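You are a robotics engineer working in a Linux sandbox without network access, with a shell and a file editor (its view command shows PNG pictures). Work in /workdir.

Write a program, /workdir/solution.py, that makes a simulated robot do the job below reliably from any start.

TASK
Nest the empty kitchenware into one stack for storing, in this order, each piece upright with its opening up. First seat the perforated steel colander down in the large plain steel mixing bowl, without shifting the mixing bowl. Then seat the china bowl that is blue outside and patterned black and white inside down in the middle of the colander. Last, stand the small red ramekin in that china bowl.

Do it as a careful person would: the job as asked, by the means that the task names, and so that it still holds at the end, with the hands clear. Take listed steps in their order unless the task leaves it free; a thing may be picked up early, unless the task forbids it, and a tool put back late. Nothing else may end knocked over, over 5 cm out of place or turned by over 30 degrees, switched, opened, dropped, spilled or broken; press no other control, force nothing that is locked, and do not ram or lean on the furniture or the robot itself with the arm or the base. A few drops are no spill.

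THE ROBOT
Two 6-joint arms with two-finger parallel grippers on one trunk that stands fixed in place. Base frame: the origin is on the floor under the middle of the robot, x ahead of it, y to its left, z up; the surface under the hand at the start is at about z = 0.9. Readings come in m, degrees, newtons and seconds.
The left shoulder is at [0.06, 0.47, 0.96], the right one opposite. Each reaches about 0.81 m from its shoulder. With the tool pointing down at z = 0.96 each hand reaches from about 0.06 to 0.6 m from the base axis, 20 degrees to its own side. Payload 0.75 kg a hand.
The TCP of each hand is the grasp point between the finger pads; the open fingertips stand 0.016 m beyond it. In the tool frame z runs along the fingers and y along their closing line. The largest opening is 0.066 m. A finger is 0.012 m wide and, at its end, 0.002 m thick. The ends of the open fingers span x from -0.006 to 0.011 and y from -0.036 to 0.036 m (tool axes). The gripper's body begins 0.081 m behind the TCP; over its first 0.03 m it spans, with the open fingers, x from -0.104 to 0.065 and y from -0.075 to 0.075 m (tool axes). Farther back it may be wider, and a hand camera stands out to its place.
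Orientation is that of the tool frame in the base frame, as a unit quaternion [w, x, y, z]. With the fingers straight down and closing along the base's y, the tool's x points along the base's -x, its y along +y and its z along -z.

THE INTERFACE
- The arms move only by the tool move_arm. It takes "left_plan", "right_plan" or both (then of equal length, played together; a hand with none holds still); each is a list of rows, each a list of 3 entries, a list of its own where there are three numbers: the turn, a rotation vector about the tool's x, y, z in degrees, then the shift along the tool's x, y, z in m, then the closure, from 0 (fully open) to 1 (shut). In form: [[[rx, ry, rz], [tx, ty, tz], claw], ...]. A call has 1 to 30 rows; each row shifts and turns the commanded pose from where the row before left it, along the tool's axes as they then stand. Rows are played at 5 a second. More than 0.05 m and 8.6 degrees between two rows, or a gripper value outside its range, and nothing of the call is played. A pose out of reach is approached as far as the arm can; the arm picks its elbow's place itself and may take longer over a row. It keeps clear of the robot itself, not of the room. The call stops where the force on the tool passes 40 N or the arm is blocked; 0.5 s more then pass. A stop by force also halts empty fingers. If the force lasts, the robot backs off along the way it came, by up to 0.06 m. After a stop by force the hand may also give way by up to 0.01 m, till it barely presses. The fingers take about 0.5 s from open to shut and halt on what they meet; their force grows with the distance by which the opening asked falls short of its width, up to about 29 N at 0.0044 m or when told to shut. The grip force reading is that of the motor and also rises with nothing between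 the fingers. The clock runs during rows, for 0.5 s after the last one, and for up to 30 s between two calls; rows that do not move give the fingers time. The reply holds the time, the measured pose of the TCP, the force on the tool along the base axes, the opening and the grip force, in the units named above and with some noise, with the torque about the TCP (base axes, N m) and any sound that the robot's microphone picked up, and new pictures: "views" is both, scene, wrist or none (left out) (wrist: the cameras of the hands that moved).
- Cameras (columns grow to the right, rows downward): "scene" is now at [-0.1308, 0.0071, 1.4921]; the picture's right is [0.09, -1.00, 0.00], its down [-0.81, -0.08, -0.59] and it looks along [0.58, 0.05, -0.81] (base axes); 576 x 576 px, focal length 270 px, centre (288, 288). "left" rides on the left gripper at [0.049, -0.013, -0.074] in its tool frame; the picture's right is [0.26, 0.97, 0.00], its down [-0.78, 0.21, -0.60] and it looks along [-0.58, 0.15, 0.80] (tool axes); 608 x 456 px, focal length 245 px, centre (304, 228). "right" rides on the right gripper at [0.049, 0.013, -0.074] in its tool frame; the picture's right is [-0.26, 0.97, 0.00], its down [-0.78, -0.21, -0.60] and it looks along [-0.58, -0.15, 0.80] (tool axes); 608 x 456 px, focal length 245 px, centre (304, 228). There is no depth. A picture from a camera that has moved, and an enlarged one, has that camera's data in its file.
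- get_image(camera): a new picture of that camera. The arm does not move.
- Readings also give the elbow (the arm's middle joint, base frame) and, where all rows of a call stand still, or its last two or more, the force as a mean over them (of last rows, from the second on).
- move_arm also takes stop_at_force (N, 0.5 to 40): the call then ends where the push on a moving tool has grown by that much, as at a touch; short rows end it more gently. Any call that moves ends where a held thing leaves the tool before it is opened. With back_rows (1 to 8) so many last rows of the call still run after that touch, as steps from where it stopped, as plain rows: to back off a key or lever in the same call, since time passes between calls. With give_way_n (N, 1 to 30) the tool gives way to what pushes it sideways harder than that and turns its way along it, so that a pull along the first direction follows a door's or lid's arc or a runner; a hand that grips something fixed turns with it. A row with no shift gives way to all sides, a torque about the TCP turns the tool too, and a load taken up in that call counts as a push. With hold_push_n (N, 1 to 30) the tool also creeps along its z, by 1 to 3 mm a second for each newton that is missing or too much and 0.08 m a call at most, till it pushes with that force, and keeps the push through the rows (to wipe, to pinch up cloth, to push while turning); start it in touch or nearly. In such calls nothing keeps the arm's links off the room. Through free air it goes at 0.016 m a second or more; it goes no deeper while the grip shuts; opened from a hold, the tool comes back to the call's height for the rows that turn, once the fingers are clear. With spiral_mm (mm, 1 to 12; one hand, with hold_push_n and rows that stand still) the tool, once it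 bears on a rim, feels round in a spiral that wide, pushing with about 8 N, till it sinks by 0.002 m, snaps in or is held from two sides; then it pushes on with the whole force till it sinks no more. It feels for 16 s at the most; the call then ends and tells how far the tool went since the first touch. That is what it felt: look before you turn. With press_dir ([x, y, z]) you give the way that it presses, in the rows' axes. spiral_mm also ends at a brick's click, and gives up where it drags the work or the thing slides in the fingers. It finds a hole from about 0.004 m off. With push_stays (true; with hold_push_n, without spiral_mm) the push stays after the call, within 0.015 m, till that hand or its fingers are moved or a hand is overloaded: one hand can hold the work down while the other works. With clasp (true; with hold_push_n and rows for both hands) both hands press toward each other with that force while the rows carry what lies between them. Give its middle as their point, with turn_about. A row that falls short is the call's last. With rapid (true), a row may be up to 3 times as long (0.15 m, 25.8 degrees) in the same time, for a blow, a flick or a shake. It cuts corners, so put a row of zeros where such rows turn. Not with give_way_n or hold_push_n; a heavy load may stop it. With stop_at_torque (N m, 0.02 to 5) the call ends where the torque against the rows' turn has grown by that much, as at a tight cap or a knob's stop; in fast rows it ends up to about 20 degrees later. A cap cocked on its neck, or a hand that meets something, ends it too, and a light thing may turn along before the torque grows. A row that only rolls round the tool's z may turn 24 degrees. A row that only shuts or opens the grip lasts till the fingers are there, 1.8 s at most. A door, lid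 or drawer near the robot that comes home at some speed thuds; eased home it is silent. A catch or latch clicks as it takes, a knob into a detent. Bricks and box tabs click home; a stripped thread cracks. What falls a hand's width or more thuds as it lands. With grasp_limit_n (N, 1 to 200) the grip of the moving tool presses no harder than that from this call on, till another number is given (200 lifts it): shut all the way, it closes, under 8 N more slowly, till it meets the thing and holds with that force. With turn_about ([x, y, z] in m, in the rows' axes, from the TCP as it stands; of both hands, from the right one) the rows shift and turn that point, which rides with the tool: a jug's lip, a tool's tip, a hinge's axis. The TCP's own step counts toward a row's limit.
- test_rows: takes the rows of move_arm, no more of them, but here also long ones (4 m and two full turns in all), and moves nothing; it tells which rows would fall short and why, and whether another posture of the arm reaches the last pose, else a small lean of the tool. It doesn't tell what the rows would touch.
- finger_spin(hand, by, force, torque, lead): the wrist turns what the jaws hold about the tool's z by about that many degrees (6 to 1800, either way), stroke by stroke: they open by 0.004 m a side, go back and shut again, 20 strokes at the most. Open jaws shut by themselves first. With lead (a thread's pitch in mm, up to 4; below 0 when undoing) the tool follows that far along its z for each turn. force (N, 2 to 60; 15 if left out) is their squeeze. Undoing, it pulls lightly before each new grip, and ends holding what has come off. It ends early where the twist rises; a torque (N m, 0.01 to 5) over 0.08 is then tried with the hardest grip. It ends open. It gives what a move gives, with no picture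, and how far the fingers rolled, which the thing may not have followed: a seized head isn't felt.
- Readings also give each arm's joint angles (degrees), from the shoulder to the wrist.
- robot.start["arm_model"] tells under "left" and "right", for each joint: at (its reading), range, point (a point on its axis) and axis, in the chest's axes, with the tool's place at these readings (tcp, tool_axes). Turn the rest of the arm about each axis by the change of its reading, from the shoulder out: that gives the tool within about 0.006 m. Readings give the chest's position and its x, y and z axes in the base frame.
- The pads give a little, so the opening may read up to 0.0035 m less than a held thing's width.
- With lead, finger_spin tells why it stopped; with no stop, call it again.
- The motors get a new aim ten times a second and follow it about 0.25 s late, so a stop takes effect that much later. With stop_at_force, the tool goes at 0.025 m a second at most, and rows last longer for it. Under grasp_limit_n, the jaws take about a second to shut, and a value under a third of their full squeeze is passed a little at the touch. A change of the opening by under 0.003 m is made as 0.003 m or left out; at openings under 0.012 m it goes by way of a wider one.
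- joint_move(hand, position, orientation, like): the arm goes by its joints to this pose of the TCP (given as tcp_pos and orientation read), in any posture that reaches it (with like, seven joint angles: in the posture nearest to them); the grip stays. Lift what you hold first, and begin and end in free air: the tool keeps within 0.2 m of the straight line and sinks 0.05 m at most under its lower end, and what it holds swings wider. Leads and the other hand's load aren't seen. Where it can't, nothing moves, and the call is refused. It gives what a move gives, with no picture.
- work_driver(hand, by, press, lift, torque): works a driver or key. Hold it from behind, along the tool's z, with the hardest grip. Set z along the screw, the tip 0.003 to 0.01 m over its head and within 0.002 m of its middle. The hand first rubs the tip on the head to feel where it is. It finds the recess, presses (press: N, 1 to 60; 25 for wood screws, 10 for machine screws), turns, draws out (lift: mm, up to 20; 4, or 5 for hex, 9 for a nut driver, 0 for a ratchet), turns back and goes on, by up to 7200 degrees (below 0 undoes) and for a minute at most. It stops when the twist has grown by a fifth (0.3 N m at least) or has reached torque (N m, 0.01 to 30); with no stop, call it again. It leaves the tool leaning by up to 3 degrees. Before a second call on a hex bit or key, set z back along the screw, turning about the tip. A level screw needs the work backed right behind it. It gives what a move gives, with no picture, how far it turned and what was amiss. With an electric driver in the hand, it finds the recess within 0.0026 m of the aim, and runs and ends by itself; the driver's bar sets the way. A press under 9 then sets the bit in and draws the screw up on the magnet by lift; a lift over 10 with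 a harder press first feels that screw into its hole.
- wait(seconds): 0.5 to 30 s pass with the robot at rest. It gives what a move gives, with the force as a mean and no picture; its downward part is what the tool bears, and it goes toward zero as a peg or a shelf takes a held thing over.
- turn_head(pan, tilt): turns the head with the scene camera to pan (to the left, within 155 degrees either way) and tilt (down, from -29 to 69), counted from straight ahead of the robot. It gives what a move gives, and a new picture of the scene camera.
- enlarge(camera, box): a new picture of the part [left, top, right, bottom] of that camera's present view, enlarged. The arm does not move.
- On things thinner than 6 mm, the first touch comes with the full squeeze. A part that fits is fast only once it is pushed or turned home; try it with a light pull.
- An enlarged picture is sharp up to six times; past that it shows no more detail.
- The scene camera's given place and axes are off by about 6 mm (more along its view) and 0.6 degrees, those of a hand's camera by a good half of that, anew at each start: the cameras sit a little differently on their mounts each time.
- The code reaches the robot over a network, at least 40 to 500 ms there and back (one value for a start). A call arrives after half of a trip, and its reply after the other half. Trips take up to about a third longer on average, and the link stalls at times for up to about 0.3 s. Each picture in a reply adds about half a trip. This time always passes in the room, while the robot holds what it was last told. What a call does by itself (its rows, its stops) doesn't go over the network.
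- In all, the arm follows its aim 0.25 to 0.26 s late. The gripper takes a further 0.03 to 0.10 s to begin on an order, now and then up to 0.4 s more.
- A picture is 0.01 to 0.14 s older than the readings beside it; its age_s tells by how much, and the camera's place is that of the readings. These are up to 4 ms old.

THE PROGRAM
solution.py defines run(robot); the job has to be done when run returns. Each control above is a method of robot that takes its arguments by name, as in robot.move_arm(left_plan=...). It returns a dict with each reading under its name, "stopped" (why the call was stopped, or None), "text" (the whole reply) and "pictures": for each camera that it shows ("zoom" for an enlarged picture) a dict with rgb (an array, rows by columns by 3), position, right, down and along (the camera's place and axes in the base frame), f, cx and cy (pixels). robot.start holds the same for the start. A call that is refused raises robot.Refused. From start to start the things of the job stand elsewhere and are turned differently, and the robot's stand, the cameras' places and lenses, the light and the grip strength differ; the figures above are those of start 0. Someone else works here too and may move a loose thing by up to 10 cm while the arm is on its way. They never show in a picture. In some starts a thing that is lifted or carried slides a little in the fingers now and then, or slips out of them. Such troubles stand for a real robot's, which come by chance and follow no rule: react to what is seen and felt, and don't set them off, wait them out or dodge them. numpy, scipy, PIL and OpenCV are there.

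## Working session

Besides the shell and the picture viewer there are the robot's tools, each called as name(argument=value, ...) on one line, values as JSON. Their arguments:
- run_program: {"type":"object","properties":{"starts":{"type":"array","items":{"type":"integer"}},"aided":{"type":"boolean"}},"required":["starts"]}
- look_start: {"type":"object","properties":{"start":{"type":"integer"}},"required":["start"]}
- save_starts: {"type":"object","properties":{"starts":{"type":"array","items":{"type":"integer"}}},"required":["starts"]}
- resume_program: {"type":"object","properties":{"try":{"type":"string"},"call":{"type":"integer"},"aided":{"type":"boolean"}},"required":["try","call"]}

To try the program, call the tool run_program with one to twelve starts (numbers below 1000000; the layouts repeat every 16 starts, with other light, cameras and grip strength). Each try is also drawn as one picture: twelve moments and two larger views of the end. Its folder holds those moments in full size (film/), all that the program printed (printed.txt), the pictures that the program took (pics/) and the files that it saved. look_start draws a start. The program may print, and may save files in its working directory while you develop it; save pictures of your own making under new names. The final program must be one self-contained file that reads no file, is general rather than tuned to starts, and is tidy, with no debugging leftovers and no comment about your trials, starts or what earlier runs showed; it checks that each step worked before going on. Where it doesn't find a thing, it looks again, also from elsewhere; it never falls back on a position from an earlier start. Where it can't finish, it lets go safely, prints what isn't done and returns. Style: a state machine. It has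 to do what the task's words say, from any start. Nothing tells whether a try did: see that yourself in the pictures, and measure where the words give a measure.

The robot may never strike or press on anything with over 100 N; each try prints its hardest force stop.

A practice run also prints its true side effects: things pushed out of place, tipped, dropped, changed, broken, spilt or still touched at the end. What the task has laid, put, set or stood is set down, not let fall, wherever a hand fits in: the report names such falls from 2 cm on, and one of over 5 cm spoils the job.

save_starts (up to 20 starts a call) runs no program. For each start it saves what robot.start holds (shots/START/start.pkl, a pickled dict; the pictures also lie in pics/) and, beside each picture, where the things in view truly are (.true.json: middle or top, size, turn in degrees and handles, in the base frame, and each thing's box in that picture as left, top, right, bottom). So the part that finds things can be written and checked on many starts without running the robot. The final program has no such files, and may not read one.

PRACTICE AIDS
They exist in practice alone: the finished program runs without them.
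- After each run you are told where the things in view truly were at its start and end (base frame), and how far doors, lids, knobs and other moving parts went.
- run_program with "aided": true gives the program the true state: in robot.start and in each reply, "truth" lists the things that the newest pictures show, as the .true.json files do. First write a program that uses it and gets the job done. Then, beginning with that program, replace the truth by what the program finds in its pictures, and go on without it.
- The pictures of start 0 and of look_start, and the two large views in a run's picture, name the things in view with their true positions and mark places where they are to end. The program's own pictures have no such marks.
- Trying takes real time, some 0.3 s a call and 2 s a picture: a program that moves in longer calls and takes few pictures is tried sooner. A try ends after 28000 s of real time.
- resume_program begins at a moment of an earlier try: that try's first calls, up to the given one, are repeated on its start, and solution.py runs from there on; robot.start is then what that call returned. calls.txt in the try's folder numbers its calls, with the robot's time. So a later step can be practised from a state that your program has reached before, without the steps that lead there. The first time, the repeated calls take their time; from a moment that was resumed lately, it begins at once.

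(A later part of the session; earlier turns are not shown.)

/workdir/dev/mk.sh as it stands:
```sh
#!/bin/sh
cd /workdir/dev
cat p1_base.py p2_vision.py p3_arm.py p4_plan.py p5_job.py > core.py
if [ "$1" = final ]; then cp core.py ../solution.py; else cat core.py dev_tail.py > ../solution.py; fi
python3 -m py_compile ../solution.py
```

```bash
cd /workdir && ./dev/mk.sh final && cmp solution.py dev/solution_v2.py && echo same && wc -l solution.py && ls dev && ls
```

```text
same
1320 solution.py
core.py
dev_tail.py
dev_tail_plain.py
e1.py
e2.py
e3.py
e_r2.py
exp_margin.py
exp_pry.py
exp_replay.py
exp_resume.py
exp_slip.py
exp_topple.py
fv.py
kin.py
lib0.py
mk.sh
mont.py
old1
old2
old3
old4
old5
old6
p1_base.py
p2_vision.py
p3_arm.py
p4_plan.py
p5_job.py
rel.py
sh.py
shifts.py
slips.py
solution_v1.py
solution_v2.py
summ.py
t1.py
t10.py
t11.py
t12.py
t13.py
t14.py
t15.py
t16.py
t17.py
t18.py
t19.py
t2.py
t20.py
t21.py
t22.py
t23.py
t24.py
t25.py
t3.py
t30.py
t31.py
t32.py
t33.py
t4.py
t40.py
t41.py
t42.py
t43.py
t44.py
t45.py
t46.py
t47.py
t48.py
t5.py
t6.py
t7.py
t8.py
t8b.py
t9.py
tools.py
__pycache__
dev
pics
runs
shots
solution.py
start0
```

```bash
cd /workdir && sed -n 1,480p solution.py
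```

```text
"""Nest the colander, the china bowl and the ramekin in the steel mixing bowl.

Every piece is round, so it is found by fitting its rim to a picture, and it is
carried by a pinch on its rim. The states of the job are

    survey -> next_piece -> locate -> sight_stack -> approach -> close_in -> grasp
           -> lift -> carry -> lower -> release -> inspect -> next_piece

with straighten for a piece that lies crooked in the stack, and recover after any step that fails.
"""
from collections import namedtuple
from contextlib import suppress
from copy import copy
from dataclasses import dataclass
from itertools import combinations, product

import cv2
import numpy as np
from scipy.spatial.transform import Rotation

UP = np.array([0.0, 0.0, 1.0])
COUNTER_Z = 0.9
WORK_AREA = ((0.17, 0.86), (-0.75, 0.66))       # x and y limits of the search
FULL_GAP = 0.066
TIP = 0.016                     # fingertips beyond the TCP

Rim = namedtuple('Rim', 'centre axis')      # middle of a piece's rim, and its up direction
Pose = namedtuple('Pose', 'p R')            # place, and axes as columns
Standing = namedtuple('Standing', 'ware rim')
UNMOVED = Pose(np.zeros(3), np.eye(3))

# A round edge, depth under the rim. It shows from where the way to the eye has more than
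# the given share of the direction (outward, upward).
Ring = namedtuple('Ring', 'radius depth outward upward share', defaults=(0.0, 0.0, 0.0, -1.0))


@dataclass(frozen=True)
class Ware:
    """A round vessel. Lengths in m, heights from its foot, angles in degrees."""
    name: str
    rings: tuple                # the edges that a camera sees
    wall: tuple                 # (radius, height) of the outside, from the foot to the rim
    hollow: tuple               # the same for the inside
    pinch_depth: float = 0.0    # of the fingertips under the rim
    pinch_lean: float = 0.0     # of the fingers from the piece's axis, with the wall
    thickness: float = 0.0      # of the wall
    release_gap: float = 0.0    # how far the fingers open inside the stack
    colour: str = ''            # of the outside, if it is not steel
    handle: tuple = ()          # (outward, sideways) along the wire of one of two handles

    @property
    def radius(self):
        return self.wall[-1][0]

    @property
    def height(self):
        return self.wall[-1][1]

    @property
    def extent(self):
        return max([self.radius] + [np.hypot(*corner) for corner in self.handle])

    def radius_at(self, height):
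        radii, heights = np.transpose(self.wall)
        return np.interp(height, heights, radii)

    def floor_at(self, radius):
        return np.interp(radius, *np.transpose(self.hollow))


MIXING_BOWL = Ware(
    'mixing bowl', rings=(Ring(0.1298), Ring(0.1215, 0.004, -0.45, 0.89, 0.4)),
    wall=((0.047, 0), (0.063, 0.01), (0.085, 0.03), (0.102, 0.055), (0.115, 0.085), (0.1225, 0.12), (0.13, 0.125)),
    hollow=((0.045, 0.002), (0.06, 0.0095), (0.083, 0.03), (0.1, 0.055), (0.113, 0.085), (0.121, 0.121),
            (0.128, 0.125)))
COLANDER = Ware(
    'colander', rings=(Ring(0.1203), Ring(0.1122, 0.004, -0.45, 0.89, 0.4)),
    wall=((0.06, 0), (0.056, 0.02), (0.082, 0.04), (0.096, 0.06), (0.107, 0.085), (0.113, 0.12), (0.12, 0.125)),
    hollow=((0.05, 0.023), (0.077, 0.04), (0.091, 0.06), (0.102, 0.085), (0.111, 0.121), (0.118, 0.125)),
    pinch_depth=0.026, pinch_lean=14, thickness=0.002, release_gap=0.034,
    handle=((0.12, -0.032), (0.142, -0.026), (0.147, -0.019), (0.147, 0.019), (0.142, 0.026), (0.12, 0.032)))
CHINA_BOWL = Ware(
    'china bowl', rings=(Ring(0.0925),),
    wall=((0.04, 0), (0.045, 0.006), (0.064, 0.02), (0.079, 0.036), (0.089, 0.055), (0.094, 0.075)),
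    hollow=((0.04, 0.0065), (0.058, 0.02), (0.074, 0.036), (0.085, 0.055), (0.091, 0.075)),
    pinch_depth=0.026, pinch_lean=16, thickness=0.004, release_gap=0.014, colour='blue')
RAMEKIN = Ware(
    'ramekin', rings=(Ring(0.043), Ring(0.0418, 0.046, 1.0, 0.0, 0.15)),
    wall=((0.04, 0), (0.043, 0.005), (0.045, 0.046)),
    hollow=((0.036, 0.005), (0.041, 0.046)),
    pinch_depth=0.018, pinch_lean=4, thickness=0.005, release_gap=0.018, colour='red')
ORDER = (MIXING_BOWL, COLANDER, CHINA_BOWL, RAMEKIN)


# ---------------------------------------------------------------- geometry

def unit(v):
    return v / np.maximum(np.linalg.norm(v, axis=-1, keepdims=True), 1e-12)


def dot(a, b):
    return np.sum(a * b, axis=-1)


def level_distance(a, b):
    return np.linalg.norm((a - b)[..., :2], axis=-1)


def turn(vector):
    return Rotation.from_rotvec(vector).as_matrix()


def turn_vector(matrix):
    return Rotation.from_matrix(matrix).as_rotvec()


def degrees_between(a, b):
    return np.degrees(np.arccos(np.clip(dot(a, b), -1, 1)))


def swing(a, b):
    """The least rotation that takes the direction a to b."""
    return turn(unit(np.cross(a, b)) * np.radians(degrees_between(a, b)))


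def wrapped(angle):
    return (angle + np.pi) % (2 * np.pi) - np.pi


def bearing(vector):
    return np.arctan2(vector[1], vector[0])


def heading(angle):
    return np.array([np.cos(angle), np.sin(angle), 0.0])


def round_angles(count):
    return np.arange(count) * 2 * np.pi / count


def plane_axes(axis):
    """Two directions across an axis; the base's x and y for an upright one."""
    first = unit(np.cross([0.0, 1.0, 1e-6], axis))
    return first, np.cross(axis, first)


def spokes(axis, angles):
    """Directions across one axis or many, at these angles round it."""
    first, second = plane_axes(axis)
    return np.cos(angles)[:, None] * first[..., None, :] + np.sin(angles)[:, None] * second[..., None, :]


def placed(pose, points):
    return pose.p + points @ pose.R.T


def chained(outer, inner):
    return Pose(placed(outer, inner.p), outer.R @ inner.R)


def inverse(pose):
    return Pose(-pose.R.T @ pose.p, pose.R.T)


def rim_of(frame):
    return Rim(frame.p, frame.R[:, 2])


def rim_frame(rim, outward):
    """The frame at the middle of a rim, with z along its axis and x toward the pinch."""
    x = unit(outward - rim.axis * (outward @ rim.axis))
    return Pose(rim.centre, np.column_stack([x, np.cross(rim.axis, x), rim.axis]))


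def foot_of(ware, rim):
    return rim.centre - ware.height * rim.axis


def rim_points(ware, rim):
    return rim.centre + ware.extent * spokes(rim.axis, round_angles(24))


def ware_points(ware):
    """Points all over the outside of a piece, in its rim frame."""
    heights = np.unique(np.r_[np.arange(0, ware.height, 0.005), np.array(ware.wall)[:, 1]])
    rings = ware.radius_at(heights)[:, None, None] * spokes(UP, round_angles(36))
    return (rings + (heights - ware.height)[:, None, None] * UP).reshape(-1, 3)


def handle_points(ware, angle):
    """Points along the wire of both handles in the rim frame, if one of them is at this angle from its x."""
    corners = np.array(ware.handle)
    wire = np.concatenate([np.linspace(a, b, 6, endpoint=False) for a, b in zip(corners, corners[1:])])[2:]
    wire = np.concatenate([wire, -wire])
    return wire[:, :1] * heading(angle) + wire[:, 1:] * heading(angle + np.pi / 2) - 0.005 * UP


# ---------------------------------------------------------------- pictures

def sample(image, pixels):
    """Values of an image at any array of pixel places; zero outside it."""
    flat = np.clip(np.nan_to_num(pixels), -9, 9999).astype(np.float32).reshape(-1, 2)
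    count = len(flat)
    flat = np.pad(flat, ((0, -count % 512), (0, 0))).reshape(-1, 512, 2)
    values = cv2.remap(image, flat, None, cv2.INTER_LINEAR).reshape((-1,) + image.shape[2:])
    return values[:count].reshape(pixels.shape[:-1] + image.shape[2:])


class View:
    """A picture with its camera, its thinned edges and the part of it that nothing known hides."""

    def __init__(self, picture):
        self.rgb = np.asarray(picture['rgb'], np.float32)
        self.eye = np.array(picture['position'], float)
        self.axes = np.array([picture[key] for key in ('right', 'down', 'along')], float)
        self.focal = float(picture['f'])
        self.middle = np.array([picture['cx'], picture['cy']], float) - 0.5
        self.free = np.ones(self.rgb.shape[:2], np.float32)
        self.fields = {}

    def move(self, motion):
        self.eye, self.axes = placed(motion, self.eye), self.axes @ motion.R.T

    def depth(self, points):
        return np.maximum((points - self.eye) @ self.axes[2], 1e-3)

    def pixel(self, points):
        return (points - self.eye) @ self.axes[:2].T * (self.focal / self.depth(points))[..., None] + self.middle

    def frames(self, points):
        """Whether all these points lie within the picture."""
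        pixels = self.pixel(points)
        return bool(np.all((pixels > 0) & (pixels < self.free.shape[::-1])))

    def at_height(self, point, z):
        """Where the line of sight through a point meets a height."""
        return self.eye + (point - self.eye) * (z - self.eye[2]) / (point[2] - self.eye[2])

    def cover(self, points, margin):
        """The part of the picture behind the convex body with these corners, and margin (m) round it."""
        covered = np.zeros_like(self.free)
        points = points[self.depth(points) > 0.004]
        if len(points) > 2:
            hull = cv2.convexHull(np.clip(self.pixel(points), -9999, 9999).astype(np.int32))
            cv2.fillConvexPoly(covered, hull, 1)
            cv2.polylines(covered, [hull], True, 1, 1 + int(2 * margin * self.focal / self.depth(points).max()))
        return covered

    def hide(self, covered):
        self.free, self.fields = self.free * (1 - covered), {}

    def past(self, ware, rim):
        """This view without what a piece hides."""
        view = copy(self)
        view.hide(self.cover(placed(rim_frame(rim, self.eye - rim.centre), ware_points(ware)), 0.002))
        return view

    def into(self, ware, rim):
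        """This view without the near wall of a piece, for a look at what is in it."""
        frame, points = rim_frame(rim, self.eye - rim.centre), ware_points(ware)
        opening = rim.centre + (ware.radius - 0.005) * spokes(rim.axis, round_angles(72))
        view = copy(self)
        view.hide(self.cover(placed(frame, points[points[:, 0] > 0]), 0.002) * (1 - self.cover(opening, 0)))
        return view

    def edges(self, blur):
        """Thin edges, as their strength times the cosine and sine of twice their normal's angle."""
        if not self.fields:
            image = cv2.GaussianBlur(np.log(self.rgb + 14), (0, 0), 1.0)
            gx = cv2.Sobel(image, cv2.CV_32F, 1, 0, scale=1 / 8)
            gy = cv2.Sobel(image, cv2.CV_32F, 0, 1, scale=1 / 8)
            field = cv2.GaussianBlur(np.dstack([dot(gx, gx) - dot(gy, gy), 2 * dot(gx, gy)]), (0, 0), 0.8)
            power = np.linalg.norm(field, axis=-1)
            angle = np.arctan2(field[..., 1], field[..., 0]) / 2
            step = np.dstack([np.cos(angle), np.sin(angle)])
            grid = np.dstack(np.meshgrid(np.arange(power.shape[1]), np.arange(power.shape[0])))
            crest = (power >= sample(power, grid + step)) & (power > sample(power, grid - step))
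            floor = max(0.045 ** 2, 6 * np.median(power))
            self.fields[0] = (field * (crest * self.free / (power + floor))[..., None]).astype(np.float32)
        if blur not in self.fields:
            self.fields[blur] = cv2.GaussianBlur(self.fields[0], (0, 0), blur) * float(blur * np.sqrt(2 * np.pi))
        return self.fields[blur]

    def share_of(self, colour, points):
        """For each row of points, the share of those in free view that have this colour."""
        pixels = self.pixel(points)
        red, green, blue = np.moveaxis(sample(self.rgb, pixels) + 3, -1, 0)
        if colour == 'blue':
            hit = (blue > 1.5 * red) & (blue > 1.15 * green)
        elif colour == 'red':
            hit = (red > 2.3 * green) & (red > 2.0 * blue)
        else:
            hit = (blue > 0.6 * red) & (blue < 1.3 * red) & (green > 25)
        seen = sample(self.free, pixels) > 0.5
        return (hit & seen).sum(-1) / np.maximum(seen.sum(-1), 0.3 * seen.shape[-1])


class Outline:
    """Rows of points with the direction of an edge through each, as a view would show them."""

    def __init__(self, view, points, tangents):
        self.view, self.points = view, points
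        self.normals = unit(np.cross(tangents, points - view.eye))
        across = self.normals @ view.axes[:2].T
        self.metres = np.linalg.norm(across, axis=-1) * view.depth(points) / view.focal
        self.across = unit(across)
        self.pixels = view.pixel(points)
        self.seen = sample(view.free, self.pixels) > 0.5

    @classmethod
    def of_rims(cls, view, ware, centres, axes, count):
        """The rim edges of a piece, one row for each pose."""
        radial = np.tile(spokes(axes, round_angles(count)), (1, len(ware.rings), 1))
        radius, depth, outward, upward, share = np.repeat(np.array(ware.rings), count, 0).T[..., None]
        axes = axes[:, None]
        points = centres[:, None] + radius * radial - depth * axes
        outline = cls(view, points, np.cross(axes, radial))
        outline.seen &= dot(outward * radial + upward * axes, unit(view.eye - points)) > share[:, 0]
        return outline

    def response(self, blur, offsets):
        """How much edge of the right direction lies so many pixels beside each point."""
        field = sample(self.view.edges(blur), self.pixels[:, :, None] + offsets[:, None] * self.across[:, :, None])
        x, y = self.across[..., :1], self.across[..., 1:]
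        return np.clip(field[..., 0] * (x * x - y * y) + field[..., 1] * 2 * x * y, 0, None) * self.seen[..., None]

    def hits(self, blur):
        """For each row, how many of its points lie on edges."""
        return np.minimum(self.response(blur, np.zeros(1))[..., 0] / 0.8, 1).sum(1)


def support(outlines, blur, least=0.3):
    """For each row of the outlines, the share of it in view that lies on edges; least is the share due in view."""
    seen = np.concatenate([outline.seen for outline in outlines], 1)
    return sum(outline.hits(blur) for outline in outlines) / np.maximum(seen.sum(1), least * seen.shape[1])


def fit_rim(views, ware, guess, shift, tilt, least=0.3, pivot=None, strict=False, tries=150):
    """The pose that lays a piece's rim best on the edges of these views, or None if it doesn't show.

    shift (m; one figure, or one for each axis) and tilt (degrees, about the pivot) tell how far off
    the guess may be; the fit is begun from so many tries within that. A strict fit asks for more of
    the rim: it is to tell whether the piece is there.
    """
    pivot = guess.centre if pivot is None else pivot
    spread = np.r_[np.broadcast_to(shift, 3), np.radians([tilt, tilt])]
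    first, second = plane_axes(guess.axis)
    state = np.random.default_rng(0).normal(size=(tries, 5)) * spread
    state[0] = 0
    offsets = np.arange(-3.0, 4.0)

    def poses():
        lean = state[:, 3:4] * first + state[:, 4:] * second
        lift = np.outer(lean @ (pivot - guess.centre), guess.axis)
        return guess.centre + state[:, :3] + lift, unit(guess.axis + lean)

    for blur, rounds, count, keep in ((6, 3, 48, 0.7), (3, 4, 48, 0.4), (1.6, 5, 96, 0.3), (1.0, 5, 180, 0)):
        for _ in range(rounds):
            centres, axes = poses()
            stiffness, force = np.diag(spread ** -2), -(state / spread ** 2)[..., None]
            for view in views:
                outline = Outline.of_rims(view, ware, centres, axes, count)
                pull = outline.response(blur, offsets * blur) ** 2 * np.exp(-offsets ** 2 / 6)
                total = pull.sum(-1) + 1e-9
                miss = pull @ offsets / total * blur * outline.metres
                weight = np.minimum(total, 1) / (blur * outline.metres + 1e-6) ** 2 * 24 / count
                lever = outline.points - (pivot + state[:, None, :3])
                rise = dot(outline.normals, axes[:, None])
                slopes = np.dstack([outline.normals, -rise * (lever @ first), -rise * (lever @ second)])
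                weighted = (slopes * weight[..., None]).transpose(0, 2, 1)
                stiffness, force = stiffness + weighted @ slopes, force + weighted @ miss[..., None]
            state = state + np.linalg.solve(stiffness, force)[..., 0]
        scores = support([Outline.of_rims(view, ware, *poses(), count) for view in views], max(blur * 0.7, 1.2), least)
        order = np.argsort(0.004 * np.sum((state / spread) ** 2, 1) - scores)[:max(1, int(keep * len(state)))]
        state = state[order]
    centres, axes = poses()
    return judged(ware, Rim(centres[0], axes[0]), scores[order[0]], strict)


def judged(ware, rim, score, strict):
    """The rim, if enough of it lies on edges; a steel one is partly lost in what it mirrors."""
    enough = (0.5 if ware.colour else 0.33) + 0.13 * strict
    return rim if score > enough else None


def colour_match(view, ware, centres, axis=UP):
    """How well places in a view show a piece's coloured wall (facing the camera) and its white inside."""
    toward = unit(np.cross(axis, np.cross(view.eye - centres, axis)))[:, None]
    angles = np.linspace(-1.1, 1.1, 9)[:, None]
    near = np.cos(angles) * toward + np.sin(angles) * np.cross(axis, toward)
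    outside = [centres[:, None] + ware.radius_at(ware.height - depth) * near - depth * axis for depth in (0.012, 0.022)]
    inside = [centres[:, None] - part * ware.radius * near for part in (0.6, 0.8)]
    return view.share_of(ware.colour, np.concatenate(outside, 1)) * view.share_of('white', np.concatenate(inside, 1))


def likely_places(view, ware, z, area, count):
    """The places in an area where a view is most like an upright piece with its rim at the height z."""
    step = 0.005
    xs, ys = (np.arange(low, high, step) for low, high in area)
    centres = np.stack(np.meshgrid(xs, ys, [z], indexing='ij'), -1).reshape(-1, 3)
    blur = float(np.clip(np.round(0.003 * view.focal / np.median(view.depth(centres)), 1), 1.2, 6))
    score = np.concatenate([support([Outline.of_rims(view, ware, part, UP[None], 40)], blur)
                            for part in np.array_split(centres, 1 + len(centres) // 4000)])
    if ware.colour:
        score = score * (0.3 + colour_match(view, ware, centres))
    places = []
    for _ in range(count):
        places.append(centres[score.argmax()])
        score[level_distance(centres, places[-1]) < 0.6 * ware.radius] = -1
    return places


def looks_like_steel(view, ware, rim):
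    """Steel mirrors the room, so it is not much brighter inside than the picture as a whole."""
    radii = ware.radius * spokes(rim.axis, round_angles(24))
    inside = np.concatenate([rim.centre + part * radii for part in (0.3, 0.5, 0.7)])
    return np.median(sample(view.rgb, view.pixel(inside))) < 2.4 * np.median(view.rgb)


def find_handles(view, ware, rim):
    """The bearing of a piece's pair of handles, and how well they show there."""
    angles = np.radians(np.arange(0.0, 180.0, 1.5))
    wires = placed(rim_frame(rim, heading(0)), np.array([handle_points(ware, angle) for angle in angles]))
    runs = np.gradient(wires.reshape(len(angles), 2, -1, 3), axis=2).reshape(wires.shape)
    score = support([Outline(view, wires, unit(runs))], 3.0)
    return angles[score.argmax()], score.max() - np.median(score)


# ---------------------------------------------------------------- the arms

EMPTY_GAP = 0.0007              # shut fingers that read less hold nothing
RESERVE = 0.017                 # kept from the ends of the reach: a straight arm reads its friction as a large force
EASE = 0.015                    # kept besides, where it can be


def box(xs, ys, zs):
    return np.array(list(product(xs, ys, zs)), float)


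def fingers(gap):
    """Corners of the two wedge-shaped fingers in the tool frame."""
    corners = np.concatenate([box((-0.004, 0.009), (0, 0.002), (TIP,)),
                              box((-0.028, 0.028), (0.005, 0.026), (-0.052,)),
                              box((-0.02, 0.02), (0.007, 0.026), (-0.08,))]) + [0, gap / 2, 0]
    return corners, corners * [1, -1, 1]


GRIPPER_BODY = (box((-0.021, 0.021), (-0.077, 0.077), (-0.079, -0.107)),        # rail
                box((0.02, 0.064), (-0.025, 0.025), (-0.074, -0.1)),            # hand camera
                box((-0.124, -0.04), (-0.025, 0.025), (-0.096, -0.145)),        # bracket opposite it
                box((-0.04, 0.04), (-0.035, 0.035), (-0.107, -0.22)))           # wrist


def hand_points(gap):
    """Points all over the gripper, in the tool frame."""
    points = [np.linspace(a, b, 25 if max(a[2], b[2]) > 0 else 7)
              for part in fingers(gap) + GRIPPER_BODY for a, b in combinations(part, 2)]
    points = np.unique(np.concatenate(points).round(4), axis=0)
    return points[np.unique((points / [0.006, 0.002, 0.003]).round(), axis=0, return_index=True)[1]]


def opening_points(gap):
    """The same, with the way that the fingertips take as they open to this gap."""
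    passed = np.concatenate([hand_points(part * gap) for part in (0.25, 0.5, 0.75)])
    return np.concatenate([hand_points(gap), passed[passed[:, 2] > TIP - 0.005]])


def backed(pose, distance):
    """The pose drawn back along the fingers."""
    return Pose(pose.p - distance * pose.R[:, 2], pose.R)


class Setback(Exception):
    """A step did not work."""


class Arm:
    """One arm: what it reaches, what it last read, and moves through poses of the TCP."""
```

```bash
cd /workdir && cmp solution.py dev/solution_v2.py && echo same && sed -n 480,900p solution.py
```

```text
same

    def __init__(self, robot, hand):
        self.robot, self.hand = robot, hand
        self.sign = 1 if hand == 'left' else -1
        model = robot.start['arm_model'][hand]
        shoulder, elbow, wrist = (np.array(model['point'][joint]) for joint in (1, 3, 5))
        self.shoulder = robot.start['chest position'] + shoulder @ np.array(robot.start['chest axes'])
        self.upper_length, self.fore_length = np.linalg.norm(elbow - shoulder), np.linalg.norm(wrist - elbow)
        self.hand_length = np.linalg.norm(model['tcp'] - wrist)
        self.most_bend, self.most_roll = (np.radians(model['range'][joint][1]) for joint in (5, 6))
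        self.reserve = RESERVE          # grows when a move near the end of the reach is stopped
        self.rest = Pose(self.shoulder + [0.24, 0, 0.2], np.diag([-1.0, 1.0, -1.0]))
        self.read(robot.start)
        self.aim = self.pose            # the commanded pose
        self.opening = FULL_GAP         # the commanded gap

    def read(self, reply):
        w, x, y, z = reply[self.hand + '_orientation']
        self.pose = Pose(np.array(reply[self.hand + '_tcp_pos']), Rotation.from_quat([x, y, z, w]).as_matrix())
        self.elbow = np.array(reply[self.hand + '_elbow'])
        self.gap = reply[self.hand + '_finger_gap']

    @property
    def holding(self):
        return self.opening == 0 and self.gap > EMPTY_GAP

    def wrist(self, pose):
        return pose.p - self.hand_length * pose.R[:, 2]

    def forearm(self, pose):
        """The direction of the forearm for this pose, with the elbow up."""
        line = self.wrist(pose) - self.shoulder
        distance = np.linalg.norm(line)
        cosine = (distance ** 2 + self.fore_length ** 2 - self.upper_length ** 2) / (2 * distance * self.fore_length)
        return turn(np.arccos(min(cosine, 1)) * heading(bearing(line) + np.pi / 2)) @ line / distance

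    def overreach(self, pose):
        """By how much a pose is too far away or bends the wrist too far; below zero if it is within reach."""
        stretch = np.linalg.norm(self.wrist(pose) - self.shoulder) - self.upper_length - self.fore_length
        bend = np.arccos(self.forearm(pose) @ pose.R[:, 2]) - self.most_bend
        return max(stretch, bend * self.hand_length) + self.reserve

    def roll(self, pose):
        """How far the hand is rolled about its fingers, as a share of what the wrist allows."""
        hinge = np.cross(self.forearm(pose), pose.R[:, 2]) @ pose.R
        return abs(np.arctan2(hinge[0], hinge[1])) / self.most_roll

    def crowds_shoulder(self, pose):
        rail = placed(pose, GRIPPER_BODY[0])
        return level_distance(rail, self.shoulder).min() < 0.11 and rail[:, 2].min() < self.shoulder[2] + 0.15

    def leant(self, pose, pivot, ease=EASE):
        """The pose, turned about a point so that the wrist comes toward the shoulder, until it is within reach."""
        step = turn(np.radians(1.0) * heading(bearing(self.shoulder - pivot) + np.pi / 2))
        for _ in range(50):
            if self.overreach(pose) <= -ease:
                break
            pose = Pose(pivot + step @ (pose.p - pivot), step @ pose.R)
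        return pose

    def pointing(self, point, ease=EASE / 3):
        """The pose with the fingertips at a point and the fingers as steep as the reach allows."""
        upright = turn(bearing(point - self.shoulder) * UP) @ self.rest.R
        return self.leant(Pose(point + TIP * UP, upright), point, ease)

    def lookout(self, target):
        """A pose on this arm's side from which the hand camera looks down on a place."""
        inward = heading(bearing(self.shoulder - target))
        distance = np.clip(level_distance(self.shoulder, target) - 0.2, 0.1, 0.36)
        for height in np.arange(1.36, 1.2, -0.01):
            pitch = min(np.arctan2(height - target[2], distance) + np.radians(22), np.radians(100))
            along, sideways = -np.cos(pitch) * inward - np.sin(pitch) * UP, np.cross(inward, UP)
            axes = np.column_stack([np.cross(sideways, along), sideways, along])
            pose = Pose(target + distance * inward + (height - target[2]) * UP + axes @ [-0.05, 0, 0.075], axes)
            if self.overreach(pose) < -EASE:
                break
        return pose

    def parts(self):
        """The gripper and the forearm as convex bodies."""
        forearm = np.concatenate([joint + box(*[(-0.035, 0.035)] * 3) for joint in (self.wrist(self.pose), self.elbow)])
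        return [placed(self.pose, part) for part in fingers(self.gap) + GRIPPER_BODY] + [forearm]

    def row(self, goal):
        step = chained(inverse(self.aim), goal)
        self.aim = goal
        return [np.degrees(turn_vector(step.R)).tolist(), step.p.tolist(), 1 - self.opening / FULL_GAP]

    def play(self, poses):
        """Command these poses, one a row."""
        for first in range(0, len(poses), 30):
            before = self.aim
            try:
                reply = self.robot.move_arm(**{self.hand + '_plan': [self.row(p) for p in poses[first:first + 30]]})
            except self.robot.Refused as refusal:
                self.aim = before
                raise Setback(f'a move was refused: {refusal}')
            self.read(reply)
            if reply['stopped'] or 'out of reach' in reply['text']:
                slipped = self.opening == 0 and not self.holding
                if not slipped and self.overreach(self.pose) > -2 * EASE:
                    self.reserve += EASE / 2
                self.aim = self.pose
                raise Setback(f'a move ended early: {reply["stopped"] or "out of reach"}')

    def travel(self, goals, step=0.03):
        """Go through poses at up to step m a row, easing in and out, and keeping within reach on the way."""
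        path = [self.aim] + goals
        turns = [turn_vector(a.R.T @ b.R) for a, b in zip(path, path[1:])]
        marks = np.cumsum([0] + [max(np.linalg.norm(b.p - a.p) / step,
                                     np.degrees(np.linalg.norm(spin)) / min(6.5, 300 * step), 1e-6)
                                 for a, b, spin in zip(path, path[1:], turns)])
        speeds = np.ones(int(np.ceil(marks[-1])) + 1)
        speeds[[0, -1]] = 0.5
        poses = []
        for mark in np.cumsum(speeds) / speeds.sum() * marks[-1]:
            leg = min(np.searchsorted(marks, mark), len(goals)) - 1
            part = (mark - marks[leg]) / (marks[leg + 1] - marks[leg])
            a, b = path[leg], path[leg + 1]
            pose = Pose(a.p + part * (b.p - a.p), a.R @ turn(part * turns[leg]))
            poses.append(self.leant(pose, pose.p, -EASE / 2))
        self.play(poses + poses[-1:])

    def steer(self, goals, step):
        """Travel with the command as far beyond each goal as the soft arm now trails it."""
        lead, twist = np.clip(self.aim.p - self.pose.p, -0.035, 0.035), self.aim.R @ self.pose.R.T
        self.travel([Pose(goal.p + lead, twist @ goal.R) for goal in goals], step)

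    def set_gap(self, opening):
        self.opening = opening
        self.play([self.aim] * 5)

    def park(self):
        if np.linalg.norm(self.aim.p - self.rest.p) > 0.01:
            self.travel([self.rest], 0.04)


# ---------------------------------------------------------------- planning

APPROACH_GAPS = {0.046: 0.0, 0.03: 0.015, 0.018: 0.025}     # of the fingers, each with its cost
HOVER = 0.045                   # fingertips over the rim for the look before a pinch
CLEARANCE = 0.04                # of what is carried, over the stack
MOST_ROLL = 0.85                # of what the wrist allows

# astride and grip are the tool's poses in the rim frame before and after the fingers shut;
# body holds the piece's points in that frame.
Pinch = namedtuple('Pinch', 'arm outward astride grip cost gap body', defaults=(None,))
Seating = namedtuple('Seating', 'frame side rise cost')


def headroom(points, things, margin):
    """How far points could sink before one comes within margin (sideways) of these pieces or the counter."""
    room = points[:, 2].min() - COUNTER_Z
    for ware, rim in things:
        offsets = points - rim.centre
        height = offsets @ rim.axis
        distance = np.sqrt(np.maximum(dot(offsets, offsets) - height ** 2, 0))
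        over = distance < ware.extent + margin
        if over.any():
            room = min(room, np.min(height[over] + ware.height - ware.floor_at(distance[over] + margin)))
    return room


def top_of(things):
    return max(rim_points(*thing)[:, 2].max() for thing in things)


def seat_in(taker, ware):
    """The rim of a piece that is seated in another."""
    return Rim(foot_of(*taker) + taker.ware.floor_at(ware.wall[0][0]) * taker.rim.axis + ware.height * UP, UP)


def nominal_grip(arm, ware, skew, lean=0.0):
    """The tool in the rim frame when it pinches the wall, leaning by skew along it and by lean more than it does."""
    half = ware.pinch_depth / 2
    on_wall = np.array([ware.radius_at(ware.height - half) - ware.thickness / 2, 0, -half])
    upright = np.column_stack([[0, arm.sign, 0], [arm.sign, 0, 0], -UP])
    axes = turn([0, np.radians(ware.pinch_lean + lean), 0]) @ turn([np.radians(arm.sign * skew), 0, 0]) @ upright
    return Pose(on_wall + (half - TIP) * axes[:, 2], axes)


def plan_seating(arm, ware, body, grip, read_grip, stack, side=None):
    """The lowest, most central and level pose for a held piece at which the fingers can open inside the stack.

    grip is the true pose of the tool in the rim frame, read_grip the one by the arm's readings;
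    side is the bearing of the pinch, if that is settled.
    """
    foot = foot_of(ware, seat_in(stack[-1], ware))
    home = bearing(arm.shoulder - foot)
    hand = placed(grip, opening_points(ware.release_gap))
    berth = 0.008 if stack[-1].ware is MIXING_BOWL else 0.005
    if side is None:
        choices = product(home + np.radians(np.arange(-70, 71, 10)), (*range(-24, 0, 3), *range(0, 13)), (0.0,))
    else:
        choices = product((side,), range(-24, 13), (-0.004, -0.002, 0.0, 0.002))
    seatings = []
    for side, tip, off in choices:
        axes = turn(side * UP) @ turn([0, -np.radians(tip), 0])
        frame = Pose(foot + off * heading(side) + ware.height * axes[:, 2], axes)
        touch = -headroom(placed(frame, body), stack, 0.0)
        rise = max(touch, berth - headroom(placed(frame, hand), stack, 0.003))
        frame = Pose(frame.p + rise * UP, axes)
        pose = chained(frame, read_grip)
        over = arm.overreach(pose)
        cost = (rise + (rise - touch) + abs(off) + 0.0002 * abs(tip) + 0.003 * abs(wrapped(side - home))
                + 0.05 * max(0, over + 0.03) + 5 * max(0, over) + max(0, arm.roll(pose) - MOST_ROLL))
        seatings.append(Seating(frame, side, rise, cost))
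    return min(seatings, key=lambda seating: seating.cost)


def plan_pinch(arm, ware, rim, handles, stack, failed=None):
    """The most natural pinch on a piece that this arm reaches, clear of its handles and of the stack.

    The fingers lean along the rim as much as the arm needs to reach into the stack afterwards.
    A piece that is lost swings down toward its pinch, so that is turned from the counter's front edge.
    A pinch like the failed one is taken only if there is no good other one.
    """
    body = ware_points(ware)
    grips = {skew: nominal_grip(arm, ware, skew) for skew in (0, 9, 18, 27)}
    costs = {skew: 0.00012 * skew + plan_seating(arm, ware, body, grip, grip, stack).cost
             for skew, grip in grips.items()}
    home = bearing(arm.shoulder - rim.centre)
    safe_x = min(rim.centre[0], stack[0].rim.centre[0])
    options = []
    for skew, lean in product(grips, range(0, 40, 3)):
        astride = nominal_grip(arm, ware, skew, lean)
        for off in range(-75, 76, 5):
            side = home + np.radians(off)
            if handles is not None and abs(wrapped(2 * (side - handles))) / 2 < np.radians(29):
                continue
            pose = chained(rim_frame(rim, heading(side)), astride)
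            way_in = [pose, backed(pose, 0.035), backed(pose, ware.pinch_depth + HOVER)]
            over, roll = max(map(arm.overreach, way_in)), arm.roll(pose)
            if over < 0 and roll < MOST_ROLL and not arm.crowds_shoulder(pose):
                landing_x = rim.centre[0] + 2 * ware.radius * np.cos(side)
                cost = (costs[skew] + 0.00002 * abs(off) + 0.002 * roll + 0.5 * ware.radius * np.radians(lean)
                        + 0.3 * max(0, over + EASE) + 0.05 * max(0, safe_x - landing_x))
                if failed and failed.arm is arm and degrees_between(failed.outward, heading(side)) < 22:
                    cost += 0.02
                options += [(Pinch(arm, heading(side), astride, grips[skew], cost + narrowing, gap), way_in)
                            for gap, narrowing in APPROACH_GAPS.items()]
    hands = {gap: hand_points(gap) for gap in APPROACH_GAPS}
    for pinch, way_in in sorted(options, key=lambda option: option[0].cost):
        if all(headroom(placed(step, hands[pinch.gap]), stack, pinch.gap / 8) > 0.005 for step in way_in):
            if ware.handle:
                body = np.concatenate([body, handle_points(ware, handles - bearing(pinch.outward))])
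            return pinch._replace(body=body)
    return None


def carrying(arm, ware, grip, frame, ease=EASE):
    """The tool's pose for a held piece in this rim frame, tipped as much more as the arm needs to reach it."""
    return arm.leant(chained(frame, grip), frame.p - ware.height / 2 * frame.R[:, 2], ease)


def passing_over(arm, ware, grip, place, side, top, ease=EASE):
    """The tool's pose that holds a piece over a place, with the piece and the hand clear of the height top."""
    points = np.concatenate([placed(inverse(grip), ware_points(ware)), hand_points(0)])
    frame = Pose(np.r_[place[:2], top + CLEARANCE + ware.height], turn(side * UP))
    for _ in range(3):
        pose = carrying(arm, ware, grip, frame, ease)
        frame = Pose(frame.p + (top + CLEARANCE - placed(pose, points)[:, 2].min()) * UP, frame.R)
    return pose


def rise_over(arm, ware, grip, stack):
    """Poses that lift a held piece higher than the stack; where the reach is short, toward the shoulder."""
    start = chained(arm.pose, inverse(grip))
    middle, side = start.p - ware.height / 2 * start.R[:, 2], bearing(start.R[:, 0])
    bottom, top = foot_of(ware, rim_of(start))[2], top_of(stack)
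    inward = heading(bearing(arm.shoulder - middle))
    poses = []
    for z in np.linspace(min(bottom, top), top, 4):
        level = passing_over(arm, ware, grip, middle, side, z, ease=-np.inf)
        place = middle + inward * np.clip(1.2 * (arm.overreach(level) + EASE), 0, 0.7 * max(0, z + CLEARANCE - bottom))
        if any(level_distance(place, rim.centre) < other.extent + ware.extent + CLEARANCE for other, rim in stack):
            place = middle
        poses.append(passing_over(arm, ware, grip, place, side, z))
    return poses


def rolling_up(arm, ware, pose, rim, outward):
    """Poses from a pinch on a standing piece that tip it over the far edge of its foot, until it hangs."""
    edge = foot_of(ware, rim) - ware.wall[0][0] * outward
    places = [edge + turn(angle * np.cross(outward, UP)) @ (pose.p - edge) for angle in np.radians([0, 10, 25, 40, 55])]
    places.append(places[-1] + CLEARANCE * UP)
    return [arm.leant(Pose(place, pose.R), place, 0.0) for place in places]


def swing_over(arm, ware, grip, place, side, top):
    """Poses that carry a held piece to a place, on an arc round the shoulder."""
    start = chained(arm.pose, inverse(grip))
    a, b = start.p - ware.height / 2 * start.R[:, 2] - arm.shoulder, place - arm.shoulder
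    first_side = bearing(start.R[:, 0])
    poses = []
    for part in np.linspace(0, 1, 9)[1:]:
        angle = bearing(a) + part * wrapped(bearing(b) - bearing(a))
        distance = np.hypot(*a[:2]) + part * (np.hypot(*b[:2]) - np.hypot(*a[:2]))
        poses.append(passing_over(arm, ware, grip, arm.shoulder + distance * heading(angle),
                                  first_side + part * wrapped(side - first_side), top))
    return poses


# ---------------------------------------------------------------- the cameras

HEAD_POSES = ((0, 48), (-25, 48), (25, 48))
SCOUTED = ((0.55, 0.3), (0.62, 0.0), (0.35, 0.0))     # places that a hand camera looks at, on its own side

Sighting = namedtuple('Sighting', 'rim handles')


def steel_sighting(view, ware, rim):
    """A sighting of this steel piece, or None if the rim is another's: only the colander has handles."""
    handles, strength = find_handles(view, COLANDER, rim)
    if (strength > 0.46) != bool(ware.handle) or not looks_like_steel(view, ware, rim):
        return None
    return Sighting(rim, handles if ware.handle else None)


class Camera:
    """A camera, with a correction of its given place and axes."""
    doubt = 1.0                 # how far off it is without that, against the scene camera

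    def __init__(self, robot, name, arms):
        self.robot, self.name, self.arms = robot, name, arms
        self.correction = UNMOVED
        self.whole = None

    def view(self, picture):
        """A view in which the arms are left out."""
        view = View(picture)
        for arm in self.arms:
            if arm.hand == self.name:
                for part in arm.parts()[:2]:
                    view.hide(view.cover(part, 0.0015))
        view.move(self.correction)
        for arm in self.arms:
            if arm.hand != self.name:
                for part in arm.parts():
                    if view.depth(part).min() > 0.05:
                        view.hide(view.cover(part, 0.005))
        return view

    def zoom(self, points, margin):
        """An enlarged view of these points and margin (m) round them."""
        size = np.array(self.whole.free.shape[::-1])
        pixels = self.whole.pixel(points)
        low, high = pixels.min(0), pixels.max(0)
        half = (high - low).max() / 2 + margin * self.whole.focal / self.whole.depth(points).mean()
        half = np.clip(half, size.max() / 12, size.min() / 2)
        middle = np.clip((low + high) / 2, half, size - half)
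        corners = [int(round(value)) for value in np.r_[middle - half, middle + half]]
        return self.view(self.robot.enlarge(camera=self.name, box=corners)['pictures']['zoom'])

    def align(self, seen, true):
        """Correct the camera so that a rim that it has seen comes to lie where it truly is."""
        righting = swing(seen.axis, true.axis)
        motion = Pose(true.centre - righting @ seen.centre, righting)
        self.correction = chained(motion, self.correction)
        self.whole.move(motion)

    def levelled(self, rim, z):
        """Where a rim is that is known to be level and at the height z, whatever the camera's own tilt."""
        eye = self.whole.eye
        return Rim(self.whole.at_height(eye + swing(rim.axis, UP) @ (rim.centre - eye), z), UP)

    def examine(self, ware, place, known):
        """What a close look, past the known pieces, shows of this piece standing upright about a place, or None."""
        guess = Rim(place, UP)
        if not self.whole.frames(rim_points(ware, guess)):
            return None
        view = self.zoom(rim_points(ware, guess), 0.035)
        for other in known:
            if level_distance(other.rim.centre, view.eye) < level_distance(place, view.eye):
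                view = view.past(*other)
        rim = fit_rim([view], ware, guess, 0.016, 2.0 * self.doubt, strict=True)
        if not rim or degrees_between(rim.axis, UP) > 7 * self.doubt:
            return None
        if abs((view.eye[2] - place[2]) / (view.eye[2] - rim.centre[2]) - 1) > 0.06 * self.doubt:
            return None
        if not ware.colour:
            return steel_sighting(view, ware, rim)
        return Sighting(rim, None) if colour_match(view, ware, rim.centre[None], rim.axis)[0] > 0.3 else None

    def search(self, ware, z, known):
        """Search the last whole view for a piece with its rim at the height z, apart from the known ones."""
        for place in likely_places(self.whole, ware, z, WORK_AREA, 4):
            if all(level_distance(place, rim.centre) > other.radius for other, rim in known):
                sighting = self.examine(ware, place, known)
                if sighting:
                    return sighting
        return None


class Head(Camera):
    def face(self, pan, tilt):
        self.whole = self.view(self.robot.turn_head(pan=pan, tilt=tilt)['pictures'][self.name])


class HandCamera(Camera):
    """Its correction holds only until its arm moves."""
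    doubt = 1.8

    def look(self):
        self.correction = UNMOVED
        self.whole = self.view(self.robot.get_image(camera=self.name)['pictures'][self.name])
        return self.whole


# ---------------------------------------------------------------- the job

MAX_SETBACKS = 7                # for one piece
ON_COUNTER = (0.008, 0.008, 0.002)      # how far off the place of a standing thing may be, along x, y and z
TOUCHDOWN = 0.005               # a piece this near its seat is let go
MOST_DROP = 0.045               # where the hand fits no deeper into the stack, it is let go up to this high
TIPS_GAP = 0.004                # of fingers that are used to push
PRESS = 0.005                   # how far they are aimed beyond what they push on
LOOSE_GAP = 0.022               # the fingers open no wider before they have begun to rise out of the stack
PRIED_GAP = 0.012               # a piece that holds the shut fingers farther apart has swung down in them
HELD_UP = 0.013                 # a hand that stays this far above its command rests on something
```

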